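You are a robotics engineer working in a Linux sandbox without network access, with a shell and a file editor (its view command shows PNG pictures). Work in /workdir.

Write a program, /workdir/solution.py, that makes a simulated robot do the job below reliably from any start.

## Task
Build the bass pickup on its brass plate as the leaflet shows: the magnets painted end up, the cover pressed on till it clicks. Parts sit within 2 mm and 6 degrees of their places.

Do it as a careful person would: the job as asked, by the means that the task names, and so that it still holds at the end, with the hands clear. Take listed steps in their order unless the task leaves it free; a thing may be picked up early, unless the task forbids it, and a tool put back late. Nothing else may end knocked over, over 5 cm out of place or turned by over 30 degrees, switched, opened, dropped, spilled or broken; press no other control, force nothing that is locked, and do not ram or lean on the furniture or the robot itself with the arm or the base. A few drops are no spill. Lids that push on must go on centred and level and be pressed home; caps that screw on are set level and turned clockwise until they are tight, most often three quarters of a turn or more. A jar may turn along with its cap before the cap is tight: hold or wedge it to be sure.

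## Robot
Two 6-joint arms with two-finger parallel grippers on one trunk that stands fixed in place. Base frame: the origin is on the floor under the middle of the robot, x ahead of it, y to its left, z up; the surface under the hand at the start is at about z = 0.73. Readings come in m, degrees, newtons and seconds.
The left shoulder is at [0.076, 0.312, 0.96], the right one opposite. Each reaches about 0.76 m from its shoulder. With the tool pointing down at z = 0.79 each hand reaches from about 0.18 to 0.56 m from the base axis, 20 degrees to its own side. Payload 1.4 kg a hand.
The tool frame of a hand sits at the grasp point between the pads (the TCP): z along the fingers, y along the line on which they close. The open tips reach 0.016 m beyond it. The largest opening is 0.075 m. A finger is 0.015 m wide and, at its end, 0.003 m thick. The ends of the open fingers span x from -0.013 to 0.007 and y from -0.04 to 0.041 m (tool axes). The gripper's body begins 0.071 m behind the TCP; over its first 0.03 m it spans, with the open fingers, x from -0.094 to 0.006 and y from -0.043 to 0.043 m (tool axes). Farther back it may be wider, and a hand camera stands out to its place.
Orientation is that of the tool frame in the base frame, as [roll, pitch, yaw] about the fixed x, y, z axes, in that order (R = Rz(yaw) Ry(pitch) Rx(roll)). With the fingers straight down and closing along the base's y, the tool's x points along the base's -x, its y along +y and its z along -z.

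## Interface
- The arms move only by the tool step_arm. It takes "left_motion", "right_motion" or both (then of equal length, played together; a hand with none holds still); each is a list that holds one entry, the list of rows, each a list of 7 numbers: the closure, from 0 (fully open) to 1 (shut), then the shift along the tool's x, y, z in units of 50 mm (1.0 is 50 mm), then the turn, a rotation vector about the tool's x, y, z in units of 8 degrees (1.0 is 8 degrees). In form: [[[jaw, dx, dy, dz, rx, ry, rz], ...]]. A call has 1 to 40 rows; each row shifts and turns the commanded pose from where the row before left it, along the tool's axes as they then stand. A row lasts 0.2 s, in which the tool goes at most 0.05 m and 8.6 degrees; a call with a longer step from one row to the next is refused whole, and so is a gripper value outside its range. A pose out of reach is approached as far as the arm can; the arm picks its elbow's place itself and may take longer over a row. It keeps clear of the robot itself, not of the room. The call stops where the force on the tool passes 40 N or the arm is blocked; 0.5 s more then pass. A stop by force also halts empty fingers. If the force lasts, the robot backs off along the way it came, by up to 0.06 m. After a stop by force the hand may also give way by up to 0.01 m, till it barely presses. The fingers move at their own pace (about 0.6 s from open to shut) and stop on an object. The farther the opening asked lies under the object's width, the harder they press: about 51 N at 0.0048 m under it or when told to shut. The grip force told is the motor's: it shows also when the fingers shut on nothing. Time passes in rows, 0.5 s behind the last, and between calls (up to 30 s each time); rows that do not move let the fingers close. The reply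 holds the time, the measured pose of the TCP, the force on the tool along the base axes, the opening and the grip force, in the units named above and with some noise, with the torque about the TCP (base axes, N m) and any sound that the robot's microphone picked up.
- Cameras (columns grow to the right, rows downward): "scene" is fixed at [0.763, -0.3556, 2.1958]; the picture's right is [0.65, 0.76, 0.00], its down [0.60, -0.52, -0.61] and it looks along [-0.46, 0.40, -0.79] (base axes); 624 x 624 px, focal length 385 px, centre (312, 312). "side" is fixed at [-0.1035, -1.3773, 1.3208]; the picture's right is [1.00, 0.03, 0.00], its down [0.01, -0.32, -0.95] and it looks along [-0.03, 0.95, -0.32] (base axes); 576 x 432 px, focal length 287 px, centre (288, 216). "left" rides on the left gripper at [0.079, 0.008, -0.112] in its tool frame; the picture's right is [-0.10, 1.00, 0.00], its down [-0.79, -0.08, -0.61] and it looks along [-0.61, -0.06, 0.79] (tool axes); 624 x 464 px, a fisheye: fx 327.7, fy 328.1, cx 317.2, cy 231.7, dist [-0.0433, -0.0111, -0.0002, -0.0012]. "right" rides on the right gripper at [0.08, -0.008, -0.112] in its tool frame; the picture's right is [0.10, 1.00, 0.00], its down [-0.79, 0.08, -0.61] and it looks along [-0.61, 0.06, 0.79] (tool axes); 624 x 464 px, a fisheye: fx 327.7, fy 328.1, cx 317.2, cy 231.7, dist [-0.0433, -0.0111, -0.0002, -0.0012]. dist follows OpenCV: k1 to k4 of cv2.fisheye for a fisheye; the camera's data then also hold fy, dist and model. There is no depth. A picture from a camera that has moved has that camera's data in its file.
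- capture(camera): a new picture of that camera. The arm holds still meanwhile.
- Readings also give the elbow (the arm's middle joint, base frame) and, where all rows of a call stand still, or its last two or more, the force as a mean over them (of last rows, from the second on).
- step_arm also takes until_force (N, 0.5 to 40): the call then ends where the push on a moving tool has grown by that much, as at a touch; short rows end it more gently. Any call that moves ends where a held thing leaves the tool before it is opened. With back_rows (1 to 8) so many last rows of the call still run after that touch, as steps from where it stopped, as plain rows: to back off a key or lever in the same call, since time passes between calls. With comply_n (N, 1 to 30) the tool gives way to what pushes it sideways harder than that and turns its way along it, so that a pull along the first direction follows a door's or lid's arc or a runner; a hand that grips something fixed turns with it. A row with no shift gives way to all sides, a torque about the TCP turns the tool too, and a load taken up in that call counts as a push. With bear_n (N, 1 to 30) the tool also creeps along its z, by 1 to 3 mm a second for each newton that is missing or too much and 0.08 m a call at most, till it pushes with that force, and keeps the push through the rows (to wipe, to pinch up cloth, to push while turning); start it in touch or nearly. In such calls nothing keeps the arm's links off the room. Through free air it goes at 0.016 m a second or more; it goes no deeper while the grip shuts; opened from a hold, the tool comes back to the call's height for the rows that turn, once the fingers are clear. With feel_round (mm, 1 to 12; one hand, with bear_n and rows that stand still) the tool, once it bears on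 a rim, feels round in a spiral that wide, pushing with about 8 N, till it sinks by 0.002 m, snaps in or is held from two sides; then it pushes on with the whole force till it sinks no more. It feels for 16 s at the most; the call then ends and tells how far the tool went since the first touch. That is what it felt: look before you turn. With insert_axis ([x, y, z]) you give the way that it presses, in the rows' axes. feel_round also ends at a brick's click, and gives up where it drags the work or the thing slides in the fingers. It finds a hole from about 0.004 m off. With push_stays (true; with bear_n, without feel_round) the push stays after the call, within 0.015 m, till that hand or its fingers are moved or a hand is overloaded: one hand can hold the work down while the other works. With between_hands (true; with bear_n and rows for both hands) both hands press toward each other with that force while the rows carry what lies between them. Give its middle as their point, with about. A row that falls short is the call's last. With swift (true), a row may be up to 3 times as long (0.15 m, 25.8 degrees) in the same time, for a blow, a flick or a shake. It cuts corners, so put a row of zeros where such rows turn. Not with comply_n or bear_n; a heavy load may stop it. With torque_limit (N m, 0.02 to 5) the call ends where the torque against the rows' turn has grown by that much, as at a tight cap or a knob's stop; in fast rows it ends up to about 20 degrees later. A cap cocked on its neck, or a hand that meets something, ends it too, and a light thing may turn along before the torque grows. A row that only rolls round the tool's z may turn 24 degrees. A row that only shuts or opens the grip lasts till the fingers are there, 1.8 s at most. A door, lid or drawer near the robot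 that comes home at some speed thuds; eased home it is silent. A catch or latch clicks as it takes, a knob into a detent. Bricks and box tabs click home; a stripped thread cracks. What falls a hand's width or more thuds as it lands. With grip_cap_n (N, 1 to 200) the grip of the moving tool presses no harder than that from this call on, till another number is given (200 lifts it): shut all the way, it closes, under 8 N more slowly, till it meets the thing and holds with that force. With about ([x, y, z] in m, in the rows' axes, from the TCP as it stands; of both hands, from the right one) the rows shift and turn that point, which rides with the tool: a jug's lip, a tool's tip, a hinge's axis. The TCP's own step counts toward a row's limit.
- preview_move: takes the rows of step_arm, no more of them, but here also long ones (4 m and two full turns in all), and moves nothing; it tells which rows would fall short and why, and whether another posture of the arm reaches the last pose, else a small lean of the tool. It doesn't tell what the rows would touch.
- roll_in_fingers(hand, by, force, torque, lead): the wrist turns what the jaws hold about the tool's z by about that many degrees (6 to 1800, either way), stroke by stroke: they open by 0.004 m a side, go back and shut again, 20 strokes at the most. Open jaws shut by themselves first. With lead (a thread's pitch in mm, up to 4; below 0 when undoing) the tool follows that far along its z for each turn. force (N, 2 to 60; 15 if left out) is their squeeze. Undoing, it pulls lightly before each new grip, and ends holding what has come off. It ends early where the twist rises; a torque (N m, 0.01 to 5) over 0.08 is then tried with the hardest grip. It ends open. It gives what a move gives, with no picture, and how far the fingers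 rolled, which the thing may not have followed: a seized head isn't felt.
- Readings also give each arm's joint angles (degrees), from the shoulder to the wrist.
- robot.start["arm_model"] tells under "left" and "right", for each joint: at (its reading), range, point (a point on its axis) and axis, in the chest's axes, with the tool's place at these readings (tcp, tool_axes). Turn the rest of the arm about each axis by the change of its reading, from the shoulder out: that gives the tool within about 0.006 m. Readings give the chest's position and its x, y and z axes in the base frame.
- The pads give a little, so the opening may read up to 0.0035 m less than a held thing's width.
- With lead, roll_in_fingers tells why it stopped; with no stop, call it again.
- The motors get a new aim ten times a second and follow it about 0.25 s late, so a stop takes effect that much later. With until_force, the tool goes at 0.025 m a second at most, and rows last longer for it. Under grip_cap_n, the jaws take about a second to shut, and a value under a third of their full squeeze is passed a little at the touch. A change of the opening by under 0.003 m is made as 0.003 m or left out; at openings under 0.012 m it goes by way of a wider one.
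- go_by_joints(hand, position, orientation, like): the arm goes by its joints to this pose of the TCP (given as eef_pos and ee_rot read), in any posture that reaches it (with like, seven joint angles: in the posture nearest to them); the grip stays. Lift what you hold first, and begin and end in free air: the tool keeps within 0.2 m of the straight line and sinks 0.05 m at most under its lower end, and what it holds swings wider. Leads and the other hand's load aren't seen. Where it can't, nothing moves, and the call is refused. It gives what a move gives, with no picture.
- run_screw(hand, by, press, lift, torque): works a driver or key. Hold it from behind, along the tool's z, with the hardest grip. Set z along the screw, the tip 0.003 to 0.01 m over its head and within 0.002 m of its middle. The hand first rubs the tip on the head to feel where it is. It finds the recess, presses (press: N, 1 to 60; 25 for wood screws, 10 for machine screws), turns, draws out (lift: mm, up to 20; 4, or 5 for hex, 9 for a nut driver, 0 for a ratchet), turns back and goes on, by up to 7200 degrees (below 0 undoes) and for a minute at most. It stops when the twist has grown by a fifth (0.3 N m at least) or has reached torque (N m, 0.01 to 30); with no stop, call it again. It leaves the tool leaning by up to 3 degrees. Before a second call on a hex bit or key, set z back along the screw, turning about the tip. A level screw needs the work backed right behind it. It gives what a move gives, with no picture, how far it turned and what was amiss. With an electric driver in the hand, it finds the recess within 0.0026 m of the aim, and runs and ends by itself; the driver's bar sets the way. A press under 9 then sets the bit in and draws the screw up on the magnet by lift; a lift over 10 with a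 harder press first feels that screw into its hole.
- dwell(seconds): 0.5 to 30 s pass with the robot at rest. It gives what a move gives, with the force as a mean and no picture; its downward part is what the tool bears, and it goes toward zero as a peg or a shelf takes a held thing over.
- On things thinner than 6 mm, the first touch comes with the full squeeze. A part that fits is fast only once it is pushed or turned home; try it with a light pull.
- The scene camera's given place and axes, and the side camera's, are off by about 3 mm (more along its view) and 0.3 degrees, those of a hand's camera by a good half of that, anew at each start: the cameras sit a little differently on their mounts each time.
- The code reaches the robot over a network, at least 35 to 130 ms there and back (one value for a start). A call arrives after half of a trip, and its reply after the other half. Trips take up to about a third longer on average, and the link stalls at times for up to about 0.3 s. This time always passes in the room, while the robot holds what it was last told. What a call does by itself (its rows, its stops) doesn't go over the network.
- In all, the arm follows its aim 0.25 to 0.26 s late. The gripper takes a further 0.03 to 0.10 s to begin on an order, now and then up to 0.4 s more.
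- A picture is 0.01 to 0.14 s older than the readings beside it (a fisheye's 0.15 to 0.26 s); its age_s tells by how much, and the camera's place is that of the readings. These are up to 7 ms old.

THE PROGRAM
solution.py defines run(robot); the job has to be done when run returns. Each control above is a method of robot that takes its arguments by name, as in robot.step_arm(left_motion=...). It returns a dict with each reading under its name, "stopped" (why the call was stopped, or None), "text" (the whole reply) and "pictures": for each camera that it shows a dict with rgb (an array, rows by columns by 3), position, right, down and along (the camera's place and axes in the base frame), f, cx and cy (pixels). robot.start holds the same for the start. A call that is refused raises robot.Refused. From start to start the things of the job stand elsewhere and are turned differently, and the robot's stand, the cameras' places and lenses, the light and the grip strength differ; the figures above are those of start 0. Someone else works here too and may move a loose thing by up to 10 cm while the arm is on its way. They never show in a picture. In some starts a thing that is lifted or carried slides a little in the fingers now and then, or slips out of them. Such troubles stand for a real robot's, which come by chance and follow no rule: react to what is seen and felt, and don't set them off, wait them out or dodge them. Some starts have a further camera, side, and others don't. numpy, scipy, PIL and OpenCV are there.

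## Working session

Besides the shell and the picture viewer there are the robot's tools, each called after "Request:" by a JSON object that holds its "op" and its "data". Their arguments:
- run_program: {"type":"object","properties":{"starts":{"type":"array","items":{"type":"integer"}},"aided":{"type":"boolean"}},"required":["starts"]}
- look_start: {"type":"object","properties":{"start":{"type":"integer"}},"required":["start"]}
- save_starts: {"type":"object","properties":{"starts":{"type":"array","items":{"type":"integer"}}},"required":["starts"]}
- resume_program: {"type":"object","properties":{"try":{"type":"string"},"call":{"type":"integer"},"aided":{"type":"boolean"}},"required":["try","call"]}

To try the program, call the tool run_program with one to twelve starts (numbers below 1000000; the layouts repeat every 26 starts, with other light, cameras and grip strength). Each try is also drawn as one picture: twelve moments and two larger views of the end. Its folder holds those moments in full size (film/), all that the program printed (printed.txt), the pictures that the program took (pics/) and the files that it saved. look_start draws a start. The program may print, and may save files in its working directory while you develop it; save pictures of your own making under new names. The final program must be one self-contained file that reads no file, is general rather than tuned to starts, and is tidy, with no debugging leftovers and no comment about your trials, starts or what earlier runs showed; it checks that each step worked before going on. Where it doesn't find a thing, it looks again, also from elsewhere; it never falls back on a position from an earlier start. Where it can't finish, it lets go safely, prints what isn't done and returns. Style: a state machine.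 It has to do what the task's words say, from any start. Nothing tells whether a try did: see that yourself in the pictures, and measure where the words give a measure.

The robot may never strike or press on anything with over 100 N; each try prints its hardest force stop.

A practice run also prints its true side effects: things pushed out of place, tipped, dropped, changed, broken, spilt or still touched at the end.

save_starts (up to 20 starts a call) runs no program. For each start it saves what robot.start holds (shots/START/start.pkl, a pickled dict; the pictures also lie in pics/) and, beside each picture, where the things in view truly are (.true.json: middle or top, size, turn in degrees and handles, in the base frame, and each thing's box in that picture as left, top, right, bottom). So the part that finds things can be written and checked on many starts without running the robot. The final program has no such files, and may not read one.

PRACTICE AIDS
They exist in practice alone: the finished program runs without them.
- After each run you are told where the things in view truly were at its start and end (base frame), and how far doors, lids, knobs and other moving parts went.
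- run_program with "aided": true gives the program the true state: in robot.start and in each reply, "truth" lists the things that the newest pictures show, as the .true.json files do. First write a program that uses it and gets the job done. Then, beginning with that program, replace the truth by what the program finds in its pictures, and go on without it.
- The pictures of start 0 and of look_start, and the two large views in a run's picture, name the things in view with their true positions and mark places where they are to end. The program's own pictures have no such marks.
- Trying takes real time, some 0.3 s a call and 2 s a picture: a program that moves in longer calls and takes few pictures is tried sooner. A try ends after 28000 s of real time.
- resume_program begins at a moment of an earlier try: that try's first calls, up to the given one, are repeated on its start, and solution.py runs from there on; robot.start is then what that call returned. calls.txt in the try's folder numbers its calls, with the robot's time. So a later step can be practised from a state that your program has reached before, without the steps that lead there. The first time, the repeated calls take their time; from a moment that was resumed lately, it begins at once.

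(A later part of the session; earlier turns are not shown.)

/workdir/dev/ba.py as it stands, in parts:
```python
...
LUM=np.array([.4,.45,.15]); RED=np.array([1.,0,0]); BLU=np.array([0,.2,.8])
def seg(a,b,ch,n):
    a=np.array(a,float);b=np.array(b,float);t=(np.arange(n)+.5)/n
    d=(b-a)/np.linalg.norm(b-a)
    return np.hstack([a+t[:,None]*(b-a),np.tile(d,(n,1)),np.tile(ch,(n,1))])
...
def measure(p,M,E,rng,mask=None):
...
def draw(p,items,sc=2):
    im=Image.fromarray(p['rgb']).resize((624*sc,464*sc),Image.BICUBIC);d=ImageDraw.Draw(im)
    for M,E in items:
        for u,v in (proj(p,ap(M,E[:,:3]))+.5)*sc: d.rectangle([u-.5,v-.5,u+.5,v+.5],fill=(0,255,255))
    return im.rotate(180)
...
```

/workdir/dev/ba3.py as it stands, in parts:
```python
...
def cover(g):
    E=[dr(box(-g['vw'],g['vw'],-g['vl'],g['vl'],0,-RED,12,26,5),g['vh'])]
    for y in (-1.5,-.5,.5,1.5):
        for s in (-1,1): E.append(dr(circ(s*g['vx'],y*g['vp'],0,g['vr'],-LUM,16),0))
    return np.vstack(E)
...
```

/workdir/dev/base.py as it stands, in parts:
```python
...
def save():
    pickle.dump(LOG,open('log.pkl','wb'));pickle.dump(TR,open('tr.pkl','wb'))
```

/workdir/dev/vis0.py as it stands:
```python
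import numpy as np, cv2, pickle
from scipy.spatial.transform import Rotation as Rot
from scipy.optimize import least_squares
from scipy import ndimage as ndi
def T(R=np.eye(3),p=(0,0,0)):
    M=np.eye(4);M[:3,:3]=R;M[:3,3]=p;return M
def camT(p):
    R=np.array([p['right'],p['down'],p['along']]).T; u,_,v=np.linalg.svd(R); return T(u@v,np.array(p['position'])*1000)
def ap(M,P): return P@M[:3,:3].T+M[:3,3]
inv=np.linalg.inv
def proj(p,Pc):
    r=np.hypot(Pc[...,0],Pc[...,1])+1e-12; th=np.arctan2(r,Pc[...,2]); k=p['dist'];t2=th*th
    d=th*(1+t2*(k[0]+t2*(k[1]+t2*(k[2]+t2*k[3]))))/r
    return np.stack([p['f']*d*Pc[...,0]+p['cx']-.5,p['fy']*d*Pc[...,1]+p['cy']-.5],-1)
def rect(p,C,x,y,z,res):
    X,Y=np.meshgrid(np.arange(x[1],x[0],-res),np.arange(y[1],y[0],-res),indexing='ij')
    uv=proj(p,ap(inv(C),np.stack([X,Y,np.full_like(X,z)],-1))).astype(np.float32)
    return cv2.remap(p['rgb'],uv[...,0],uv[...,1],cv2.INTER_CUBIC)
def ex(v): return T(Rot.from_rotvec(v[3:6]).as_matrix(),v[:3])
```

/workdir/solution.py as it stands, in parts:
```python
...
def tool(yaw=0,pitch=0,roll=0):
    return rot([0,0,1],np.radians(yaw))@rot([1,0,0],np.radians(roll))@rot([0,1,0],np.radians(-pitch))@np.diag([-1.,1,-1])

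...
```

View /workdir/pics/a.png

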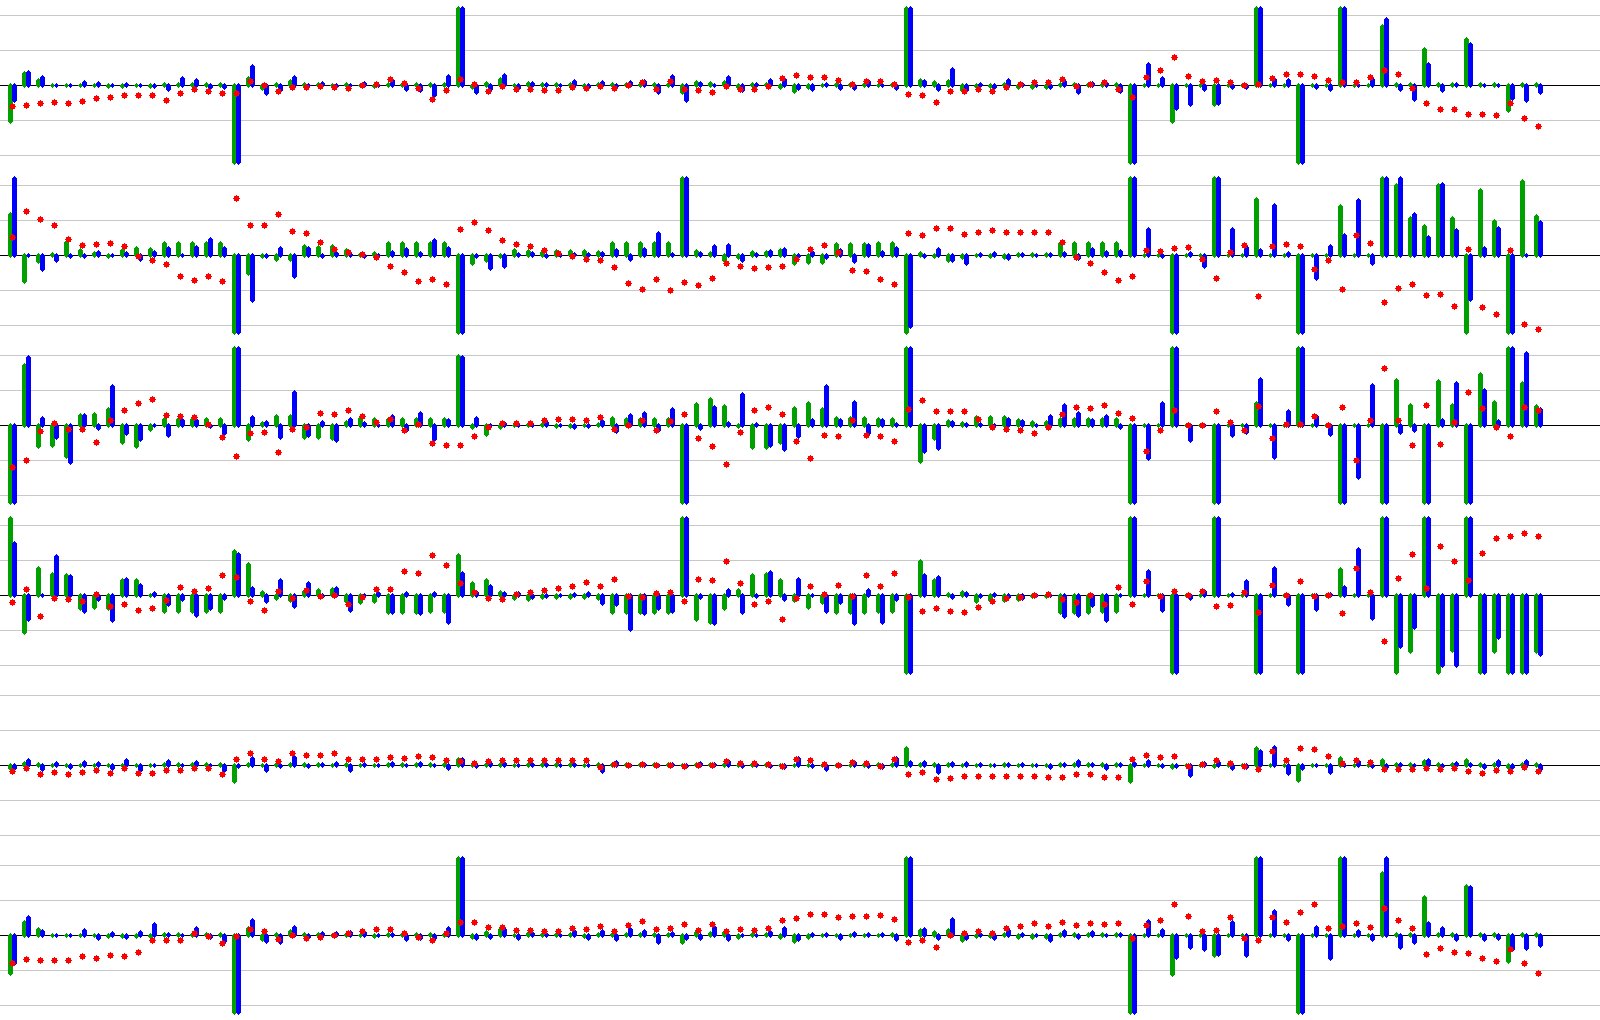

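```bash
cd /workdir; cat > dev/t6.py <<'E'
from ba import *
np.set_printoptions(precision=2,suppress=True,linewidth=170)
def W_(r,h): return T(Rot.from_euler('xyz',r[h+'_ee_rot'],degrees=True).as_matrix(),np.array(r[h+'_eef_pos'])*1000)
sets=[]
for s in (9,3):
    log=pickle.load(open(f'runs/006_start{s}/log.pkl','rb'))
    for h in ('right','left'):
        rs=[r for r in log if h in r['pictures']]
        Xs=[inv(W_(r['read'],h))@camT(r['pictures'][h]) for r in rs]
        print(s,h,[X[:3,3].round(1).tolist() for X in Xs[::2]],[r['read'][h+'_opening'] for r in rs])
        sets.append((h,Xs[0],[(r['pictures'][h],r['read'][h+'_opening']*1000) for r in rs]))
for s in range(28):
    d=pickle.load(open(f'shots/{s}/start.pkl','rb'))
    for h in ('right','left'): sets.append((h,inv(W_(d,h))@camT(d['pictures'][h]),[(d['pictures'][h],75.)]))
print(sets[4+18][1][:3,3],sets[4+19][1][:3,3])
ZO=np.array([16,2,-20,-45.]);ZB=np.array([16,3,-10,-35.])
v0=np.array([7,5.5,3,0, 2.5,5,13,22, 0,-13,-27,-53, 0,0,0,0.])
def finger(v,op,camy):
    E=[]
    for s in (1,-1):
        O=np.c_[v[0:4],s*(op/2+v[4:8]),ZO];Bk=np.c_[v[8:12],s*(op/2+v[12:16]),ZB];tipi=np.array([v[0],s*op/2,16])
        L=[(O[i+1],O[i],10) for i in range(3)]+[(O[0],tipi,2)]
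        if s*(camy-s*op/2)<-3 and op>8: L+=[(tipi,Bk[0],3)]+[(Bk[i],Bk[i+1],8) for i in range(3)]
        for a,b,n in L: E.append(seg(a,b,-LUM,n) if s<0 else seg(b,a,-LUM,n))
    return np.vstack(E)
v=v0.copy();offs=np.zeros((len(sets),3))
for rng in (7,5,3,2,2):
    obs=[]
    for k,(h,X,pp) in enumerate(sets):
        for p,op in pp: obs.append((k,p,op,measure(p,inv(T(p=offs[k])@X),finger(v,op,X[1,3]),rng)))
    def res(v,o,ob):
        k,p,op,(q,n,w)=ob;X=sets[k][1];return w*((proj(p,ap(inv(T(p=o)@X),finger(v,op,X[1,3])[:,:3]))-q)*n).sum(1)
    r0=[res(v,offs[ob[0]],ob) for ob in obs]
    def f(x): return np.concatenate([(x[:16]-v0)*.3,x[16:]*.5]+[res(x[:16],x[16+3*ob[0]:][:3],ob) for ob in obs])
    N=16+3*len(sets);sp=np.zeros((N+sum(map(len,r0)),N));sp[:N]=np.eye(N);i=N
    for ob,r in zip(obs,r0): sp[i:i+len(r),:16]=1;sp[i:i+len(r),16+3*ob[0]:19+3*ob[0]]=1;i+=len(r)
    s=least_squares(f,np.r_[v,offs.ravel()],jac_sparsity=sp,loss='soft_l1',f_scale=.3,max_nfev=15);v=s.x[:16];offs=s.x[16:].reshape(-1,3)
    print(np.median(np.abs(s.fun[N:][s.fun[N:]!=0])),v)
for h in ('right','left'):
    I=[k for k in range(4,len(sets)) if sets[k][0]==h];gv=np.array([sets[k][1][:3,3] for k in I]);tr=gv+offs[I]
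    print(h,'given',gv.mean(0),gv.std(0),'true',tr.mean(0),tr.std(0),'off',offs[I].mean(0),offs[I].std(0))
print(offs[:4],offs[22:24],offs[10:12])
ims=[draw(sets[k][2][i][0],[(inv(T(p=offs[k])@sets[k][1]),finger(v,sets[k][2][i][1],sets[k][1][1,3]))],3).crop((350,250,1500,900)).resize((850,480)) for k,i in ((0,0),(1,1),(0,2),(1,3))]
c=Image.new('RGB',(1700,960))
for i,m in enumerate(ims): c.paste(m,(i%2*850,i//2*480))
c.save('pics/a.png')
E
time python3 dev/t6.py
```

```text
9 right [[79.2, -9.3, -112.2], [79.2, -9.1, -112.4], [79.2, -9.1, -112.4]] [0.075, 0.0489, 0.0231, 0.0101, 0.0]
9 left [[78.6, 9.7, -112.2], [78.9, 9.6, -112.2], [78.9, 9.5, -112.2]] [0.075, 0.0489, 0.0231, 0.0101, 0.0]
3 right [[77.6, -7.2, -112.6], [77.7, -7.4, -112.4], [77.7, -7.4, -112.4]] [0.075, 0.049, 0.023, 0.01, 0.0]
3 left [[80.5, 6.9, -111.8], [80.6, 6.8, -111.6], [80.6, 6.8, -111.5]] [0.075, 0.049, 0.023, 0.01, 0.0]
[  79.18   -8.99 -112.26] [  78.78    9.96 -112.29]
1.1335945403915755 [  7.11   9.95   4.01   3.75   0.41   2.5   13.64  21.81 -14.2  -41.1  -29.2  -57.26   2.79   2.74  -0.89  -0.16]
0.8661162918065672 [  6.92  10.44   4.15   8.21   1.18   1.31  14.11  18.2  -15.35 -41.69 -29.23 -72.37   2.34   2.17  -1.22   2.53]
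0.44572945452158974 [  7.01  10.18   6.06   6.74   1.52   1.51  11.71  20.24  -2.84 -42.17 -28.93 -67.81   0.61   2.13  -1.58   2.15]
0.3228222822664184 [  6.96   9.86   6.67   5.76   1.92   1.7   11.05  21.5   -1.69 -42.69 -29.11 -59.36   0.52   1.89  -1.76   0.8 ]
0.3227761019529154 [  6.83   9.32   5.94   4.4    2.25   1.89  11.81  23.38  -1.25 -43.01 -29.35 -61.37   0.26   2.08  -1.44   0.65]
right given [  78.92   -7.59 -112.17] [0.65 0.9  0.21] true [  77.76   -8.31 -112.46] [2.3  1.63 4.43] off [-1.16 -0.72 -0.3 ] [2.2  1.27 4.43]
left given [  78.97    7.5  -112.19] [0.95 1.28 0.2 ] true [  80.04    7.67 -110.83] [2.85 2.56 3.49] off [1.07 0.17 1.37] [2.85 1.73 3.48]
[[10.51 -1.92  1.7 ]
 [ 1.37  0.53  2.91]
 [ 0.72 -0.23 11.79]
 [ 3.21  1.69  1.12]] [[ 2.97 -2.5  -9.99]
 [ 8.82  0.93  0.41]] [[-2.08 -1.92 -2.39]
 [-4.33 -0.17  8.61]]
real	0m40.108s
user	0m38.091s
sys	0m0.567s
```

View /workdir/pics/a.png

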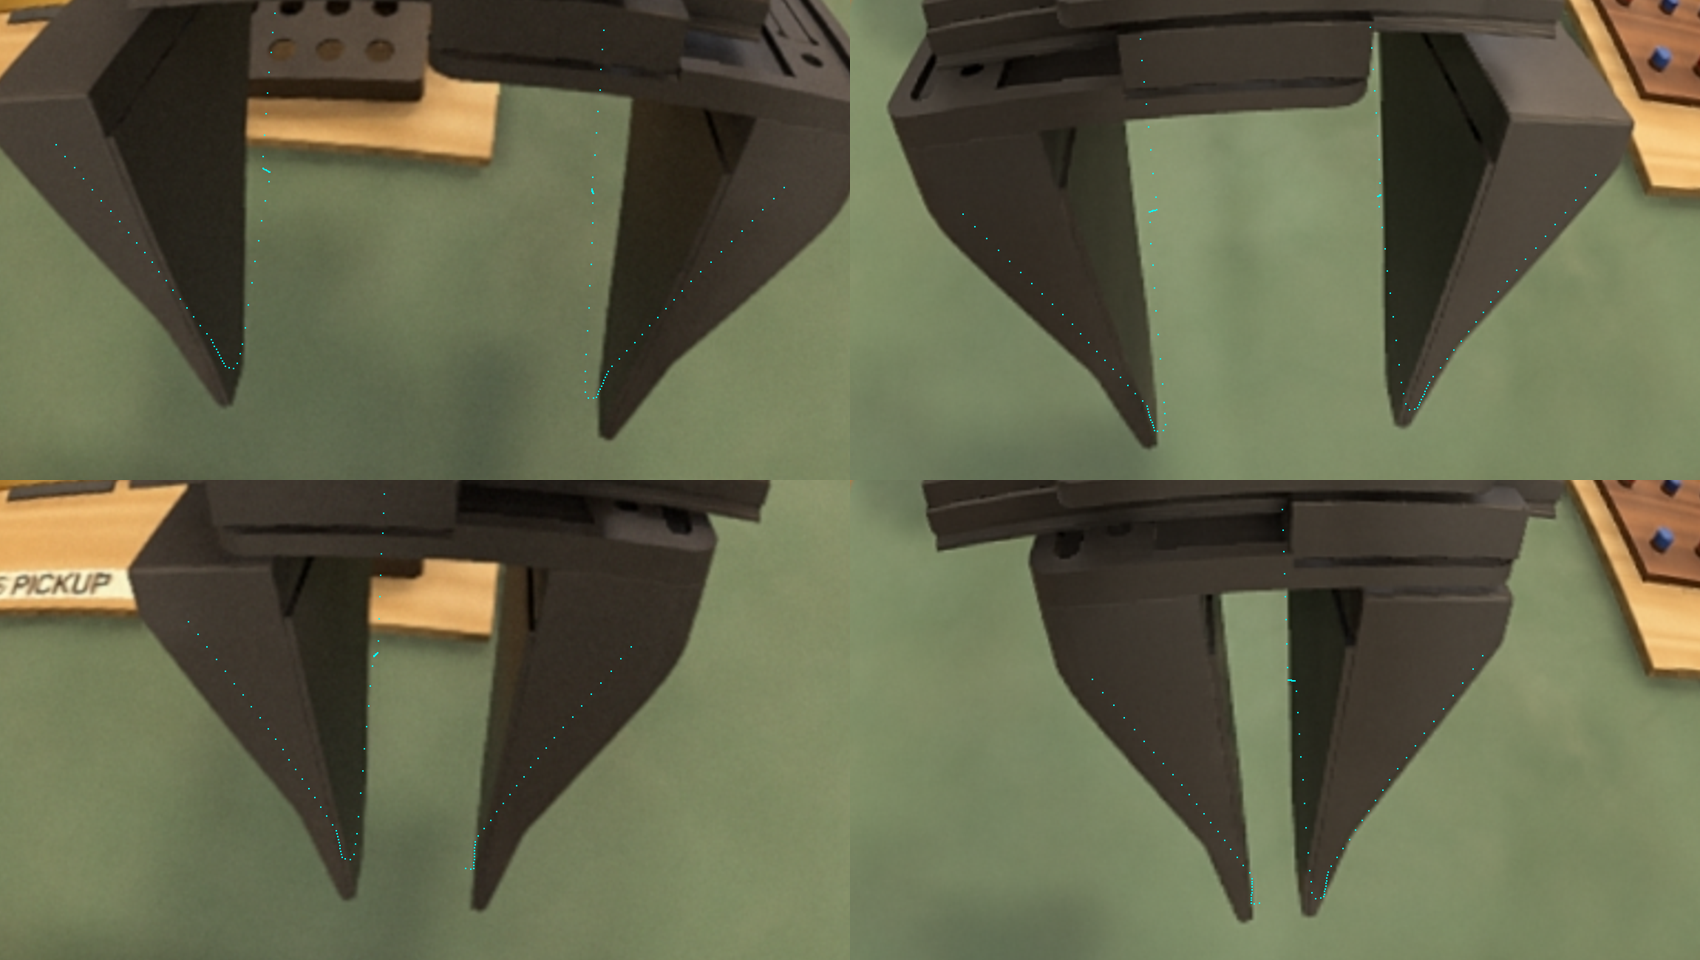

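```bash
cd /workdir; sed -i 's/seg(a,b,-LUM,n) if s<0 else/seg(a,b,-LUM,n) if s>0 else/; s/^v0=.*/v0=np.array([8,6.5,4,1, 2,6,16,27, 0,-13,-27,-53, 0,0,0,0.])/' dev/t6.py; python3 dev/t6.py | tail -n +6
```

```text
0.3053380492527745 [  6.35   4.82   6.04   6.25   2.52   6.15  11.61  22.21  -2.55 -18.5  -29.48 -52.51  -0.26  -0.02   0.65   2.41]
0.23957573155913425 [  6.09   4.98   7.51   6.16   2.73   5.61   9.38  21.71  -4.21 -17.68 -28.85 -51.11  -0.23   0.09   0.73   2.21]
0.2264980492223132 [  5.88   5.15   7.95   6.05   2.79   5.51   8.65  21.72  -4.76 -17.23 -28.63 -51.02  -0.09   0.04   0.72   2.24]
0.21580790981538978 [  5.75   5.23   8.07   6.01   2.83   5.42   8.37  21.69  -5.05 -16.98 -28.45 -50.7   -0.     0.02   0.71   2.2 ]
0.21132794274455916 [  5.67   5.41   8.16   5.92   2.85   5.28   8.2   21.74  -5.21 -16.87 -28.36 -50.56   0.05   0.02   0.7    2.18]
right given [  78.92   -7.59 -112.17] [0.65 0.9  0.21] true [  78.92   -7.53 -111.68] [1.51 1.04 1.82] off [-0.    0.05  0.48] [1.86 1.3  1.93]
left given [  78.97    7.5  -112.19] [0.95 1.28 0.2 ] true [  78.94    8.   -112.1 ] [1.52 0.95 1.86] off [-0.03  0.5   0.09] [1.56 1.59 1.91]
[[-1.67  0.32  3.74]
 [-1.67 -1.62 -0.65]
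 [ 2.47 -0.65 -0.79]
 [ 0.79 -0.41 -3.44]] [[-1.47 -0.06  3.86]
 [-1.74 -1.62 -0.63]] [[ 2.33 -0.56 -1.19]
 [ 0.63 -0.83 -3.45]]
```

View /workdir/pics/a.png

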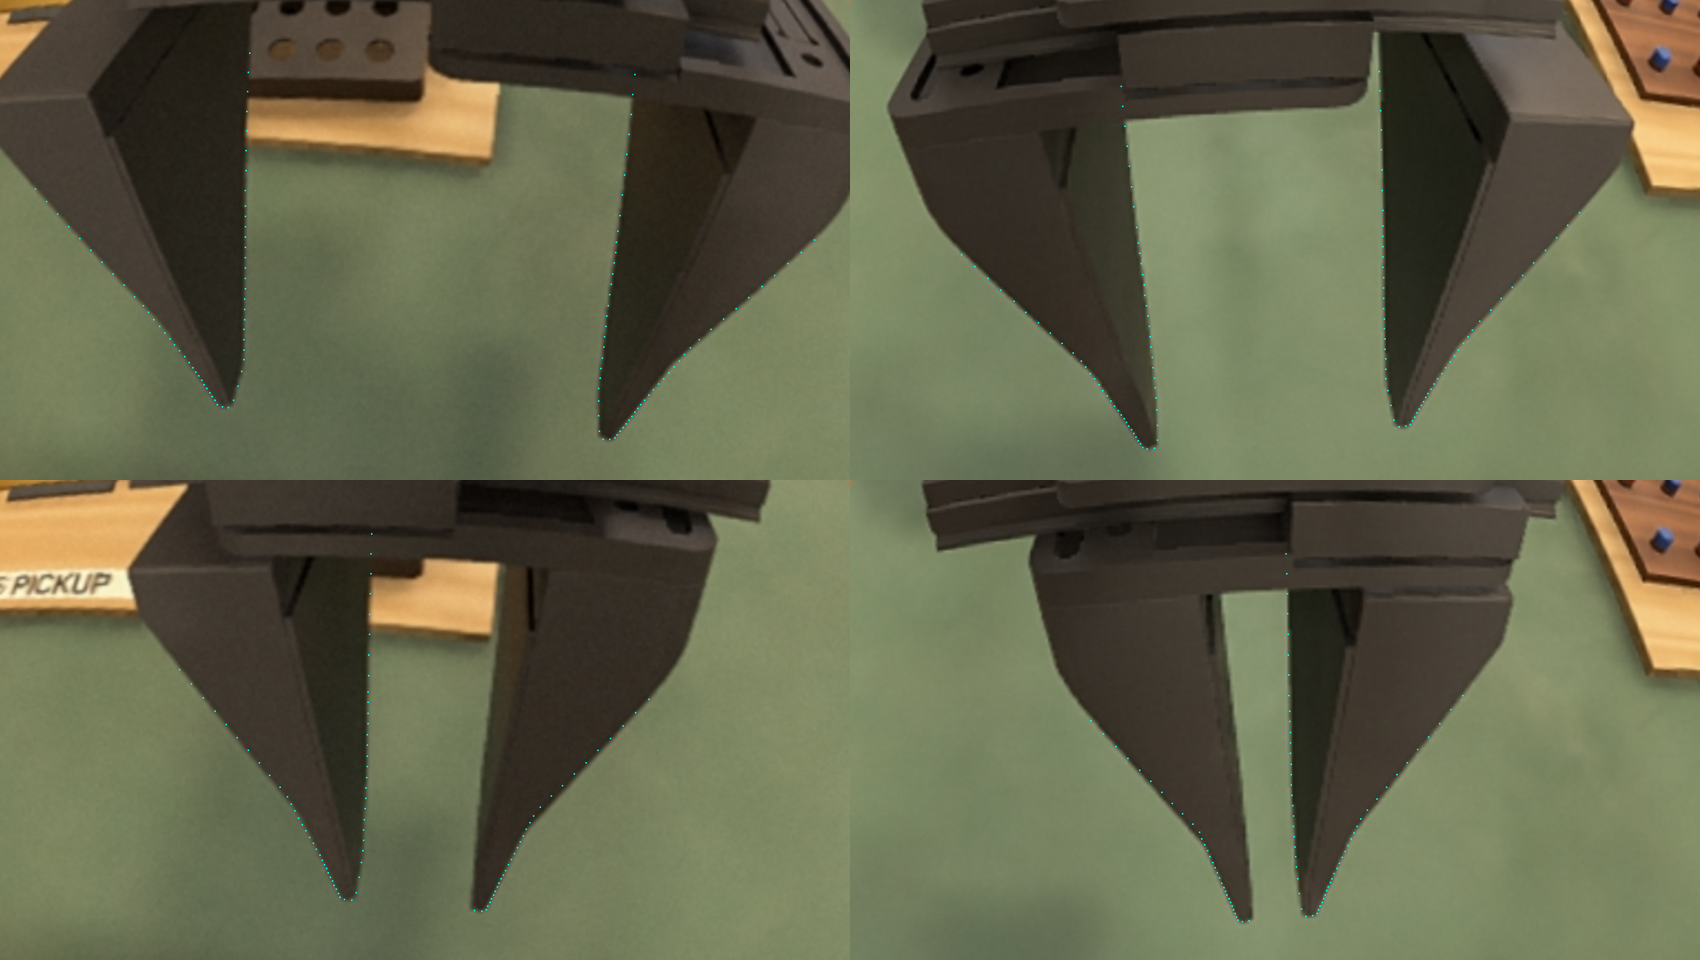

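```bash
cd /workdir; mkdir -p src
cat > src/a_geometry.py <<'E'
"""Builds the bass pickup as its leaflet shows.

The steps are: two coils onto the pins of the brass plate, four red magnets into
the inner holes, four blue ones into the outer holes, and the cover pressed on.

The arms' readings are off by degrees and millimetres, so every move that matters
is referred to a picture from the hand's own camera. Edge models of the kit board
and of the parts are fitted to each picture; that gives the true pose of the hand
and of the parts in the board's frame ("world": origin under the middle of the
plate's nest, y along the board toward the magnet rack, z up). Lengths are in
millimetres and angles in degrees unless a name says otherwise.
"""
import itertools

import cv2
import numpy as np
from numpy.linalg import inv, norm
from scipy.spatial.transform import Rotation

# The kit.
BOARD_TOP_IN_BASE = 739.0
TABLE = -9.0
BOARD_HALF = (94.9, 210.0)
PLATE_HALF, PLATE_TOP = (25.05, 54.1), 2.6
PIN_Y, PIN_TOP = 39.0, 8.0
ROW_X, HOLE_YS = 11.25, (-28.5, -9.5, 9.5, 28.5)
RACK_X, RACK_Y, RACK_TOP = (-44.1, 44.1), (67.0, 195.3), 6.2
RACK_SLOTS = [(x, 83.0 + 32.0 * k) for x in (-24.0, 24.0) for k in range(4)]
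MAGNET_RADIUS, PAINT_LENGTH = 4.6, 6.5
SIZES = {"plate": (50.1, 108.2, PLATE_TOP), "coil": (21.0, 86.0, 14.0), "cover": (49.0, 91.2, 16.0),
         "red": (9.5, 9.5, 19.0), "blue": (9.5, 9.5, 17.0)}
MAGNETS = ("red", "blue")

# The gripper, in the tool frame. A finger's points are (x, distance behind its pad, z).
FULL_OPENING = 75.0
FINGER_FRONT = np.array([(5.8, 2.85, 16), (5.3, 5.2, 2), (7.9, 8.3, -19), (5.9, 21.7, -45)])
FINGER_BACK = np.array([(-3.5, 0, 16), (-16.9, 0, 3), (-28.4, 0.7, -10), (-50.6, 2.2, -35)])
FINGER_ROOT = np.array([(5, 26, -52), (3, 26, -72), (3, 0, -72), (-84, 0, -62), (-84, 26, -66)])
FINGER_END = np.array([(6.0, 0, 16.0), (-1.0, 0, 16.0)])
GRIP_POINT = np.array([1.5, 0, 13.0])

X, Y, Z = np.eye(3)


def turn(axis, degrees):
    """The rotation matrix about a unit axis."""
    x, y, z = axis
    k = np.array([[0, -z, y], [z, 0, -x], [-y, x, 0.0]])
    angle = np.radians(degrees)
    return np.eye(3) + np.sin(angle) * k + (1 - np.cos(angle)) * k @ k


def frame(position=(0, 0, 0), rotation=None):
    pose = np.eye(4)
    pose[:3, 3] = position
    if rotation is not None:
        pose[:3, :3] = rotation
    return pose


def flat(x, y, z, yaw=0.0):
    return frame((x, y, z), turn(Z, yaw))


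def place(pose, points):
    return np.asarray(points, float) @ pose[:3, :3].T + pose[:3, 3]


def raised(pose, height):
    return frame((0, 0, height)) @ pose


def from_rotvec(degrees):
    angle = norm(degrees)
    return turn(np.asarray(degrees) / angle, angle) if angle > 1e-12 else np.eye(3)


def to_rotvec(rotation):
    return np.degrees(Rotation.from_matrix(rotation).as_rotvec())


def difference(a, b):
    """The shift and the turn about its own origin that take pose b to pose a."""
    return np.r_[a[:3, 3] - b[:3, 3], to_rotvec(a[:3, :3] @ b[:3, :3].T)]


def displaced(pose, change):
    return frame(pose[:3, 3] + change[:3], from_rotvec(change[3:]) @ pose[:3, :3])


def yaw_of(pose):
    return np.degrees(np.arctan2(-pose[0, 1], pose[1, 1]))


def tilt_of(pose):
    return np.degrees(np.arccos(np.clip(pose[2, 2], -1, 1)))


def wrapped(angle, period=360.0):
    return (angle + period / 2) % period - period / 2


def hand_axes(yaw, pitch=0.0, roll=0.0):
    """Fingers down. With yaw 0 the camera is on the robot's side; a positive pitch lowers it."""
    return turn(Z, yaw) @ turn(X, roll) @ turn(Y, -pitch) @ np.diag([-1.0, 1.0, -1.0])


def both_fingers(points, opening):
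    """A finger's points in the tool frame, once for each finger."""
    one = np.asarray(points, float) + (0, opening / 2, 0)
    return one, one * (1, -1, 1)


def box_corners(xs, ys, zs):
    return np.array(list(itertools.product(xs, ys, zs)), float)


E
cat > src/b_vision.py <<'E'
# Edge models. A row is: point (3), direction (3), colour weights (3), drop, weight.
# The thing lies left of the direction, and is higher than its surroundings in the
# weighted colour (all weights zero: any contrast). Where a side face shows, the
# outline lies lower by the drop.
GREY = np.array([0.4, 0.45, 0.15])
REDNESS = np.array([1.0, 0.0, 0.0])
PALENESS = np.array([0.0, 0.3, 0.7])
WOODINESS = np.array([1.3, -1.3, 0.0])
PAINTS = {"red": np.array([0.8, -1.3, 0.0]), "blue": np.array([-1.0, 0.0, 1.1])}
ANY = np.zeros(3)


def line(a, b, colour, count, drop=0.0, weight=1.0):
    a, b = np.asarray(a, float), np.asarray(b, float)
    points = a + np.outer((np.arange(count) + 0.5) / count, b - a)
    return np.hstack([points, np.tile(np.r_[(b - a) / norm(b - a), colour, drop, weight], (count, 1))])


def rectangle(xs, ys, z, colour, counts, margin=1.5, drop=0.0, weight=1.0, without=None):
    (x0, x1), (y0, y1), m = sorted(xs), sorted(ys), margin
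    sides = {"-y": ((x0 + m, y0), (x1 - m, y0)), "+x": ((x1, y0 + m), (x1, y1 - m)),
             "+y": ((x1 - m, y1), (x0 + m, y1)), "-x": ((x0, y1 - m), (x0, y0 + m))}
    return np.vstack([line((*a, z), (*b, z), colour, counts[name[1] == "x"], drop, weight)
                      for name, (a, b) in sides.items() if name != without])


def circle(x, y, z, radius, colour, count, drop=0.0, weight=1.0):
    angles = (np.arange(count) + 0.5) * 2 * np.pi / count
    c, s, zero = np.cos(angles), np.sin(angles), np.zeros(count)
    return np.hstack([np.c_[x + radius * c, y + radius * s, z + zero, -s, c, zero],
                      np.tile(np.r_[colour, drop, weight], (count, 1))])


def centred(half):
    return (-half[0], half[0]), (-half[1], half[1])


BOARD_OUTLINE = rectangle(*centred(BOARD_HALF), -4.0, WOODINESS, (24, 50), 4)
BOARD_EDGES = np.vstack(
    [rectangle(*centred(BOARD_HALF), -0.9, REDNESS, (30, 70), 4, weight=0.6),
     rectangle((-90.1, -76.05), (-65.05, 65.05), 0.0, PALENESS, (4, 30)),
     rectangle(RACK_X, RACK_Y, RACK_TOP, -GREY, (20, 30), 3, drop=RACK_TOP, weight=0.7)]
    + [rectangle((26 * s, 33.4 * s), (-32.65, 32.65), 1.9, -REDNESS, (3, 24), drop=1.9, without=side)
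       for s, side in ((1, "-x"), (-1, "+x"))]
    + [rectangle((-15.25, 15.25), (55 * s, 62.45 * s), 1.9, -REDNESS, (14, 3), drop=1.9, without=side)
       for s, side in ((1, "-y"), (-1, "+y"))])

# A part's frame has its origin in the middle of its top face and y along its length.
PART_EDGES = {
    "plate": np.vstack([rectangle(*centred(PLATE_HALF), 0, REDNESS, (14, 30), 10)]
                       + [circle(0, y, 0, 1.4, -REDNESS, 10) for y in (-50.5, 50.5)]),
    "coil": np.vstack([rectangle(*centred((10.5, 43.0)), 0, PALENESS, (6, 24), 5, drop=0.6, weight=0.5)]
                      + [circle(0, y, 0, 5.0, -GREY, 18) for y in HOLE_YS]
                      + [circle(0, y, 0, 1.7, -GREY, 10) for y in (-PIN_Y, PIN_Y)]),
    "cover": np.vstack([rectangle(*centred((24.5, 45.65)), 0, -REDNESS, (16, 30), 5, drop=16.0)]
                       + [circle(x, y, 0, 5.3, ANY, 14, weight=0.8) for x in (-ROW_X, ROW_X) for y in HOLE_YS]),
    **{colour: circle(0, 0, 0, MAGNET_RADIUS, paint, 28, drop=PAINT_LENGTH) for colour, paint in PAINTS.items()}}


def finger_edges(opening):
    chain = np.vstack([FINGER_FRONT[::-1], FINGER_END[:1], FINGER_BACK])
    one, other = both_fingers(chain, opening)
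    counts = (12, 10, 10, 2, 4, 8, 8, 8)
    return np.vstack([line(one[i], one[i + 1], -GREY, n) for i, n in enumerate(counts)]
                     + [line(other[i + 1], other[i], -GREY, n) for i, n in enumerate(counts)])


class Fit:
    """A model's pose, how many of its edge points show, and how many of them the picture bears out."""

    def __init__(self, pose, shown, met):
        self.pose, self.shown, self.met = pose, shown, met
        self.share = met / max(shown, 1)


class View:
    """A picture from a hand camera. pose is the camera's pose in the frame that the models are given in."""

    def __init__(self, picture, pose):
        self.rgb = cv2.GaussianBlur(picture["rgb"].astype(np.float32), (0, 0), 0.7)
        self.focal = np.array([picture["f"], picture["fy"]])
        self.centre = np.array([picture["cx"], picture["cy"]]) - 0.5
        self.distortion = picture["dist"]
        self.pose = pose
        height, width = self.rgb.shape[:2]
        self.blind = np.ones((height, width), np.uint8)
        cv2.circle(self.blind, (width // 2, height // 2), int(self.focal[0]), 0, -1)
        cv2.rectangle(self.blind, (0, 0), (width - 1, height - 1), 1, 7)

    def pixels(self, points):
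        local = (points - self.pose[:3, 3]) @ self.pose[:3, :3]
        off_axis = np.hypot(local[..., 0], local[..., 1]) + 1e-9
        angle = np.minimum(np.arctan2(off_axis, local[..., 2]), 1.4)
        k, a2 = self.distortion, angle * angle
        bent = angle * (1 + a2 * (k[0] + a2 * (k[1] + a2 * (k[2] + a2 * k[3]))))
        return local[..., :2] * (bent / off_axis)[..., None] * self.focal + self.centre

    def cover_up(self, mask, points, margin):
        """Marks in the mask what the hull of these points hides."""
        between = np.vstack([points + t * (points[:, None] - points) for t in (0.25, 0.5, 1.0)]).reshape(-1, 3)
        hull = cv2.convexHull(np.round(self.pixels(between)).astype(np.int32))
        cv2.fillConvexPoly(mask, hull, 1)
        cv2.polylines(mask, [hull], True, 1, 2 * margin)

    def hide_gripper(self, tool, opening):
        tip = np.vstack([FINGER_FRONT[:3], FINGER_END, FINGER_BACK[:3]])
        root = np.vstack([FINGER_FRONT[2:], FINGER_BACK[2:], FINGER_ROOT])
        body = box_corners((-94, 3), (-48, 48), (-70, -112))
        for points in (*both_fingers(tip, opening), *both_fingers(root, opening), body):
            self.cover_up(self.blind, place(tool, points), 2)

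    @staticmethod
    def is_clear(mask, pixels):
        columns = np.clip(np.round(pixels[..., 0]).astype(int), 0, mask.shape[1] - 1)
        rows = np.clip(np.round(pixels[..., 1]).astype(int), 0, mask.shape[0] - 1)
        return mask[rows, columns] == 0

    def colours(self, pixels):
        pixels = pixels.astype(np.float32)
        return cv2.remap(self.rgb, pixels[..., 0], pixels[..., 1], cv2.INTER_CUBIC)

    def plan(self, xs, ys, z, mask=None):
        """The picture laid on a level plane: colours and visibility, indexed by x and then y."""
        grid = np.stack(np.meshgrid(xs, ys, [z], indexing="ij"), -1)[:, :, 0]
        pixels = self.pixels(grid)
        return np.maximum(self.colours(pixels), 1), self.is_clear(self.blind if mask is None else mask, pixels)

    def find_edges(self, pose, edges, reach, mask):
        """Seeks each edge point across its edge, up to reach pixels away."""
        eye = place(inv(pose), self.pose[:3, 3])
        local = edges[:, :3].copy()
        facing = (eye[0] - local[:, 0]) * edges[:, 4] - (eye[1] - local[:, 1]) * edges[:, 3] > 0
        local[:, 2] -= facing * edges[:, 9]
        points = place(pose, local)
        pixels = self.pixels(points)
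        along = self.pixels(points + 0.1 * edges[:, 3:6] @ pose[:3, :3].T) - pixels
        normals = np.c_[-along[:, 1], along[:, 0]] / (norm(along, axis=1)[:, None] + 1e-9)
        step = 0.5 if reach < 9 else 1.0
        offsets = np.arange(-reach - 3 * step, reach + 3.1 * step, step)
        profile = self.colours(pixels[:, None] + offsets[:, None] * normals[:, None])
        change = profile[:, :-2] - profile[:, 2:]
        slope = np.where(edges[:, 6:9].any(1)[:, None], np.einsum("nsc,nc->ns", change, edges[:, 6:9]),
                         np.abs(change @ GREY))
        offsets = offsets[1:-1]
        peak = (slope[:, 1:-1] >= slope[:, :-2]) & (slope[:, 1:-1] > slope[:, 2:])
        merit = np.where(peak, slope[:, 1:-1], 0) * np.exp(-0.5 * (offsets[1:-1] / reach) ** 2)
        rows, best = np.arange(len(edges)), merit.argmax(1) + 1
        before, top, after = slope[rows, best - 1], slope[rows, best], slope[rows, best + 1]
        offset = offsets[best] + step / 2 * np.clip((before - after) / np.minimum(before - 2 * top + after, -1e-6), -1, 1)
        found = pixels + normals * offset[:, None]
        shown = self.is_clear(mask, pixels)
        usable = shown & self.is_clear(mask, found) & (merit.max(1) > 2.0)
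        return local, found, normals, usable * np.clip(top / 10, 0, 1) * edges[:, 10], shown

    def fit(self, pose, edges, reaches, spread, mask=None, pivot=None):
        """Moves a model onto the picture's edges.

        spread tells how far the given pose may be off: along and about the axes of the
        frame pivot (by default the model's own). The fit also allows for bright areas
        spreading into dark ones by a fraction of a pixel.
        """
        mask = self.blind if mask is None else mask
        pivot = pose if pivot is None else pivot
        within = inv(pivot) @ pose
        stiffness = np.diag(1 / np.r_[spread, 0.25] ** 2)
        bright = np.sign(edges[:, 6:9].sum(1)) * (np.abs(edges[:, 6:9].sum(1)) > 0.7)
        change = np.zeros(7)
        for reach in reaches:
            local, found, normals, weights, shown = self.find_edges(pose, edges, reach, mask)
            for scale in (reach / 2, reach / 4, reach / 6, reach / 6):
                points = place(pose, local)
                pixels = self.pixels(points)
                misses = ((pixels - found) * normals).sum(1) + bright * change[6]
                slopes = np.stack([((self.pixels(points + 0.01 * axis) - pixels) * normals).sum(1)
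                                   for axis in np.eye(3)], 1) / 0.01
                arms = points - place(pivot, change[:3])
                jacobian = np.c_[slopes @ pivot[:3, :3], np.radians(np.cross(arms, slopes)) @ pivot[:3, :3], bright]
                trust = weights ** 2 / (1 + (misses / max(scale, 0.4)) ** 2) ** 2 / max(reach / 4, 0.5) ** 2
                change -= np.linalg.solve((jacobian.T * trust) @ jacobian + stiffness,
                                          (jacobian.T * trust) @ misses + stiffness @ change)
                pose = pivot @ frame(change[:3], from_rotvec(change[3:6])) @ within
        return Fit(pose, int(shown.sum()), int(((weights > 0) & (np.abs(misses) < 0.7)).sum()))


E
cat > src/c_arm.py <<'E'
class Kinematics:
    """The arm's six turning joints, from the model in the start readings."""

    JOINTS = [0, 1, 3, 4, 5, 6]

    def __init__(self, start, side):
        model = start["arm_model"][side]
        chest = frame(np.array(start["chest position"]) * 1000, np.array(start["chest axes"]).T)
        self.rest = np.array(model["at"])[self.JOINTS]
        self.low, self.high = np.array(model["range"])[self.JOINTS].T
        self.points = place(chest, np.array(model["point"])[self.JOINTS] * 1000)
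        axes = np.array(model["axis"])[self.JOINTS] @ chest[:3, :3].T
        self.axes = axes / norm(axes, axis=1)[:, None]
        self.tool = chest @ frame(np.array(model["tcp"]) * 1000, from_rotvec(to_rotvec(np.array(model["tool_axes"]).T)))

    def forward(self, joints):
        """The tool's pose, and how it shifts and turns for a degree of each joint."""
        rotation, shift = np.eye(3), np.zeros(3)
        points, axes = np.empty((6, 3)), np.empty((6, 3))
        for i in range(6):
            points[i], axes[i] = rotation @ self.points[i] + shift, rotation @ self.axes[i]
            rotation = rotation @ turn(self.axes[i], joints[i] - self.rest[i])
            shift = points[i] - rotation @ self.points[i]
        pose = frame(shift, rotation) @ self.tool
        return pose, np.vstack([np.radians(np.cross(axes, pose[:3, 3] - points)).T, axes.T])

    def solve(self, pose):
        """The joints that come nearest to a pose, and by how much they miss it."""
        outward, way = pose[:2, 3] - self.points[0, :2], np.sign(self.axes[0, 2])
        bearing = np.degrees(np.arctan2(outward[1], outward[0]))
        joints = np.array([way * bearing, 50, 70, 50, 90, way * np.clip(wrapped(bearing - yaw_of(pose)), -110, 110)])
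        scale = np.array([1, 1, 1, 3.5, 3.5, 3.5])
        for _ in range(20):
            reached, jacobian = self.forward(joints)
            miss, jacobian = difference(pose, reached) * scale, jacobian * scale[:, None]
            if norm(miss) < 0.05:
                break
            step = jacobian.T @ np.linalg.solve(jacobian @ jacobian.T + 0.003 * np.eye(6), miss)
            joints = np.clip(joints + step * min(1, 25 / np.abs(step).max()), self.low, self.high)
        return joints, norm(miss)

    def slack(self, pose):
        """Degrees left to the nearest joint limit (the straight elbow counts as nearer); below 0 out of reach."""
        joints, miss = self.solve(pose)
        if miss > 0.5:
            return -miss
        return min((joints - self.low).min(), (self.high - joints).min(), (joints[2] - 22) / 2)


class ReadingError:
    """Learns from pictures how far the tool truly is from its reading (a Gaussian process over postures)."""

    def __init__(self, kinematics):
        self.kinematics = kinematics
        self.postures, self.traits, self.errors = [], [], []
        self.covariance = np.zeros((0, 0))
        self.weights = np.zeros(0)

    def traits_of(self, joints):
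        pose, jacobian = self.kinematics.forward(joints)
        shifts, turns, zero = jacobian[:3], jacobian[3:], np.zeros((3, 6))
        frames = np.hstack([np.eye(3), pose[:3, :3]])
        return np.block([[1.5 * shifts, 1.0 * shifts, zero, 8 * frames, zero],
                         [1.5 * turns, zero, 2.0 * turns, zero, 1.0 * frames]])

    def kinship(self, joints, traits):
        gaps = ((np.array(self.postures) - joints) ** 2).sum(1)
        local = np.exp(-gaps / (2 * 60 ** 2)) + 0.05 * np.exp(-gaps / (2 * 12 ** 2))
        return traits @ np.vstack(self.traits).T + np.kron(local, np.diag([9, 9, 9, 0.3, 0.3, 0.3]))

    def learn(self, joints, error, doubt):
        traits = self.traits_of(joints)
        self.postures.append(joints)
        self.traits.append(traits)
        self.errors.append(error)
        rows = self.kinship(joints, traits)
        rows[:, -6:] += np.diag(np.array([1, 1, 1, 0.3, 0.3, 0.3]) * doubt) ** 2
        self.covariance = np.vstack([np.hstack([self.covariance, rows[:, :-6].T]), rows])
        if len(self.errors) > 70:
            del self.postures[0], self.traits[0], self.errors[0]
            self.covariance = self.covariance[6:, 6:]
        self.weights = np.linalg.solve(self.covariance, np.concatenate(self.errors))

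    def at(self, joints):
        return self.kinship(joints, self.traits_of(joints)) @ self.weights if self.errors else np.zeros(6)


class Arm:
    """Moves one hand. reading and aim are poses as the robot reads them; all others are true poses in the world."""

    def __init__(self, robot, side):
        self.robot, self.side = robot, side
        self.outward = 1 if side == "left" else -1
        self.kinematics = Kinematics(robot.start, side)
        self.error = ReadingError(self.kinematics)
        self.world = np.eye(4)
        self.last_miss = np.zeros(6)
        self.sounds = []
        self.take_readings(robot.start)
        self.aim = self.reading
        self.closure = 1 - self.opening / FULL_OPENING
        self.mount = inv(self.reading) @ self.camera_pose(robot.start["pictures"][side])

    @staticmethod
    def camera_pose(picture):
        axes = np.array([picture["right"], picture["down"], picture["along"]]).T
        return frame(np.array(picture["position"]) * 1000, from_rotvec(to_rotvec(axes)))

    def take_readings(self, reply):
        self.reading = frame(np.array(reply[self.side + "_eef_pos"]) * 1000,
                             Rotation.from_euler("xyz", reply[self.side + "_ee_rot"], degrees=True).as_matrix())
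        self.joints = np.array(reply[self.side + "_joint angles"])[Kinematics.JOINTS]
        self.opening = reply[self.side + "_opening"] * 1000
        self.force = np.array(reply[self.side + "_force"])
        self.text = reply["text"]

    @property
    def pose(self):
        return inv(self.world) @ displaced(self.reading, self.error.at(self.joints) + self.last_miss)

    def saw_itself_at(self, pose, doubt):
        error = difference(self.world @ pose, self.reading)
        self.error.learn(self.joints, error, doubt)
        self.last_miss = error - self.error.at(self.joints)

    def reading_for(self, pose):
        """What the robot will read when the tool truly is at this pose."""
        true, joints = self.world @ pose, self.joints
        near = norm(true[:3, 3] - self.reading[:3, 3]) < 40 and norm(difference(true, self.reading)[3:]) < 12
        for _ in range(3):
            reading = displaced(true, -self.error.at(joints) - self.last_miss * near)
            joints = self.kinematics.solve(reading)[0]
        return reading

    def slack(self, pose):
        return self.kinematics.slack(self.reading_for(pose))

    def play(self, aims, **options):
        """Runs through these commanded poses, a row each. Tells whether the arm got through."""
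        for first in range(0, len(aims), 40):
            rows = []
            for aim in aims[first:first + 40]:
                step = inv(self.aim) @ aim
                row = np.round(np.r_[step[:3, 3] / 50, to_rotvec(step[:3, :3]) / 8], 3)
                self.aim = self.aim @ frame(row[:3] * 50, from_rotvec(row[3:] * 8))
                rows.append([float(self.closure)] + row.tolist())
            reply = self.robot.step_arm(**{self.side + "_motion": [rows]}, **options)
            self.take_readings(reply)
            if reply["stopped"] or "bear_n" in options:
                self.aim = self.reading
                return not reply["stopped"]
        return True

    def line_to(self, aim, pace):
        change = difference(aim, self.aim)
        count = int(max(norm(change[:3]) / pace, norm(change[3:]) / 6)) + 1
        return [displaced(self.aim, change * (i + 1) / count) for i in range(count)]

    def swing_to(self, aim, pace=25.0):
        """Goes the way that the joints would, but without dipping between the two ends."""
        start, end = self.kinematics.solve(self.aim)[0], self.kinematics.solve(aim)[0]
        count = int(max(norm(aim[:3, 3] - self.aim[:3, 3]) / pace, np.abs(end - start).max() / 4.5)) + 2
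        aims = []
        for share in np.linspace(0, 1, count + 1)[1:-1]:
            aims.append(self.kinematics.forward(start + share * (end - start))[0])
            aims[-1][2, 3] = self.aim[2, 3] + share * (aim[2, 3] - self.aim[2, 3])
        return self.play(aims + [aim])

    def go(self, pose, pace=8.0, **options):
        return self.play(self.line_to(self.reading_for(pose), pace), **options)

    def settle(self, pose, across=0.5, height=0.7, angle=0.4, point=GRIP_POINT, tries=14):
        """Nudges the sticky joints until this point of the tool is where the pose has it."""
        target, pivot = self.reading_for(pose) @ frame(point), frame(point)
        for _ in range(tries):
            miss = difference(target, self.reading @ pivot)
            if norm(miss[:2]) < across and abs(miss[2]) < height and norm(miss[3:]) < angle:
                return True
            if norm(miss[:3]) > 20:
                return False
            self.play(self.line_to(displaced(self.aim @ pivot, 0.6 * miss) @ inv(pivot), 8.0))
        return False

    def set_opening(self, opening, **options):
        self.closure = round(1 - opening / FULL_OPENING, 3)
        self.play([self.aim], **options)

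    def picture(self):
        self.take_readings(self.robot.dwell(seconds=0.5))
        return self.robot.capture(camera=self.side)["pictures"][self.side]

    def calibrate_camera(self):
        """Finds from the fingers' outlines how the camera sits on the hand."""
        view = View(self.picture(), self.mount)
        fit = view.fit(np.eye(4), finger_edges(self.opening), (8, 5, 3, 2, 2), (3, 3, 3, 0.02, 0.02, 0.02))
        if fit.share > 0.6:
            self.mount = inv(fit.pose) @ self.mount
        return fit.share > 0.6


E
cat > dev/hooks.py <<'E'


# ---- dev hooks
import pickle as _pk, time as _time
np.set_printoptions(precision=2, suppress=True, linewidth=200)
LOG = []
_picture = Arm.picture
def _pic(self):
    p = _picture(self)
    LOG.append(dict(side=self.side, picture=p, reading=self.reading, joints=self.joints, opening=self.opening, mount=self.mount, world=self.world))
    return p
Arm.picture = _pic
def save():
    _pk.dump(LOG, open('log.pkl', 'wb'))
E
cat > dev/e4.py <<'E'
def run(robot):
    arms=[Arm(robot,s) for s in ('right','left')]
    for a in arms:
        a.swing_to(frame((280,a.outward*340,870),hand_axes(0,-10))); print(a.calibrate_camera(),a.mount[:3,3])
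    for a in arms:
        a.swing_to(frame((430,a.outward*110,940),hand_axes(0,15))); a.picture()
        a.swing_to(frame((500,a.outward*130,940),hand_axes(0,30))); a.picture()
        a.swing_to(frame((280,a.outward*340,900),hand_axes(0,0)))
    save()
E
cat > dev/build.sh <<'E'
#!/bin/bash
cd /workdir; cat src/*.py > dev/lib.py
if [ -z "$1" ]; then cp dev/lib.py solution.py; else cat dev/lib.py dev/hooks.py $1 > solution.py; fi
python3 -m py_compile solution.py
E
chmod +x dev/build.sh; dev/build.sh dev/e4.py; cat > dev/t7.py <<'E'
from lib import *
import pickle,time
class R: pass
r=R();r.start=pickle.load(open('shots/9/start.pkl','rb'))
a=Arm(r,'right');t=time.time()
for p in [frame((280,-340,870),hand_axes(0,-10)),frame((430,-110,940),hand_axes(0,15)),frame((500,-130,940),hand_axes(0,30)),frame((561,0,760),hand_axes(-90,-25))]: print(a.kinematics.solve(p),a.slack(p))
print(time.time()-t)
v=View(r.start['pictures']['right'],a.mount);f=v.fit(np.eye(4), finger_edges(75), (8, 5, 3, 2, 2), (3, 3, 3, 0.02, 0.02, 0.02));print(f.pose[:3,3],f.share)
E
python3 dev/t7.py
```

```text
(array([ -7.80779899,  14.07825556, 117.29112199,  58.54448891,
        91.34997087,  -7.70175147]), np.float64(0.00013432121690534304)) 29.45551109475324
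(array([27.20955642, 28.54370894, 76.99613491, 61.06145317, 96.79053908,
       26.39902496]), np.float64(0.008649931072841103)) 26.93854682943659
(array([ 23.28342998,  28.00916928,  80.66689403,  43.38976369,
       101.39095941,  20.4288124 ]), np.float64(0.002366626142461304)) 29.333447014505644
(array([ 20.75500275,  77.03391234,  39.09378734,  54.49968864,
        66.71343762, 112.6794845 ]), np.float64(0.0018990178423289978)) 5.320515495202784
0.021173954010009766
[ 1.48630506  0.05282294 -3.9657455 ] 0.8629032258064516
```

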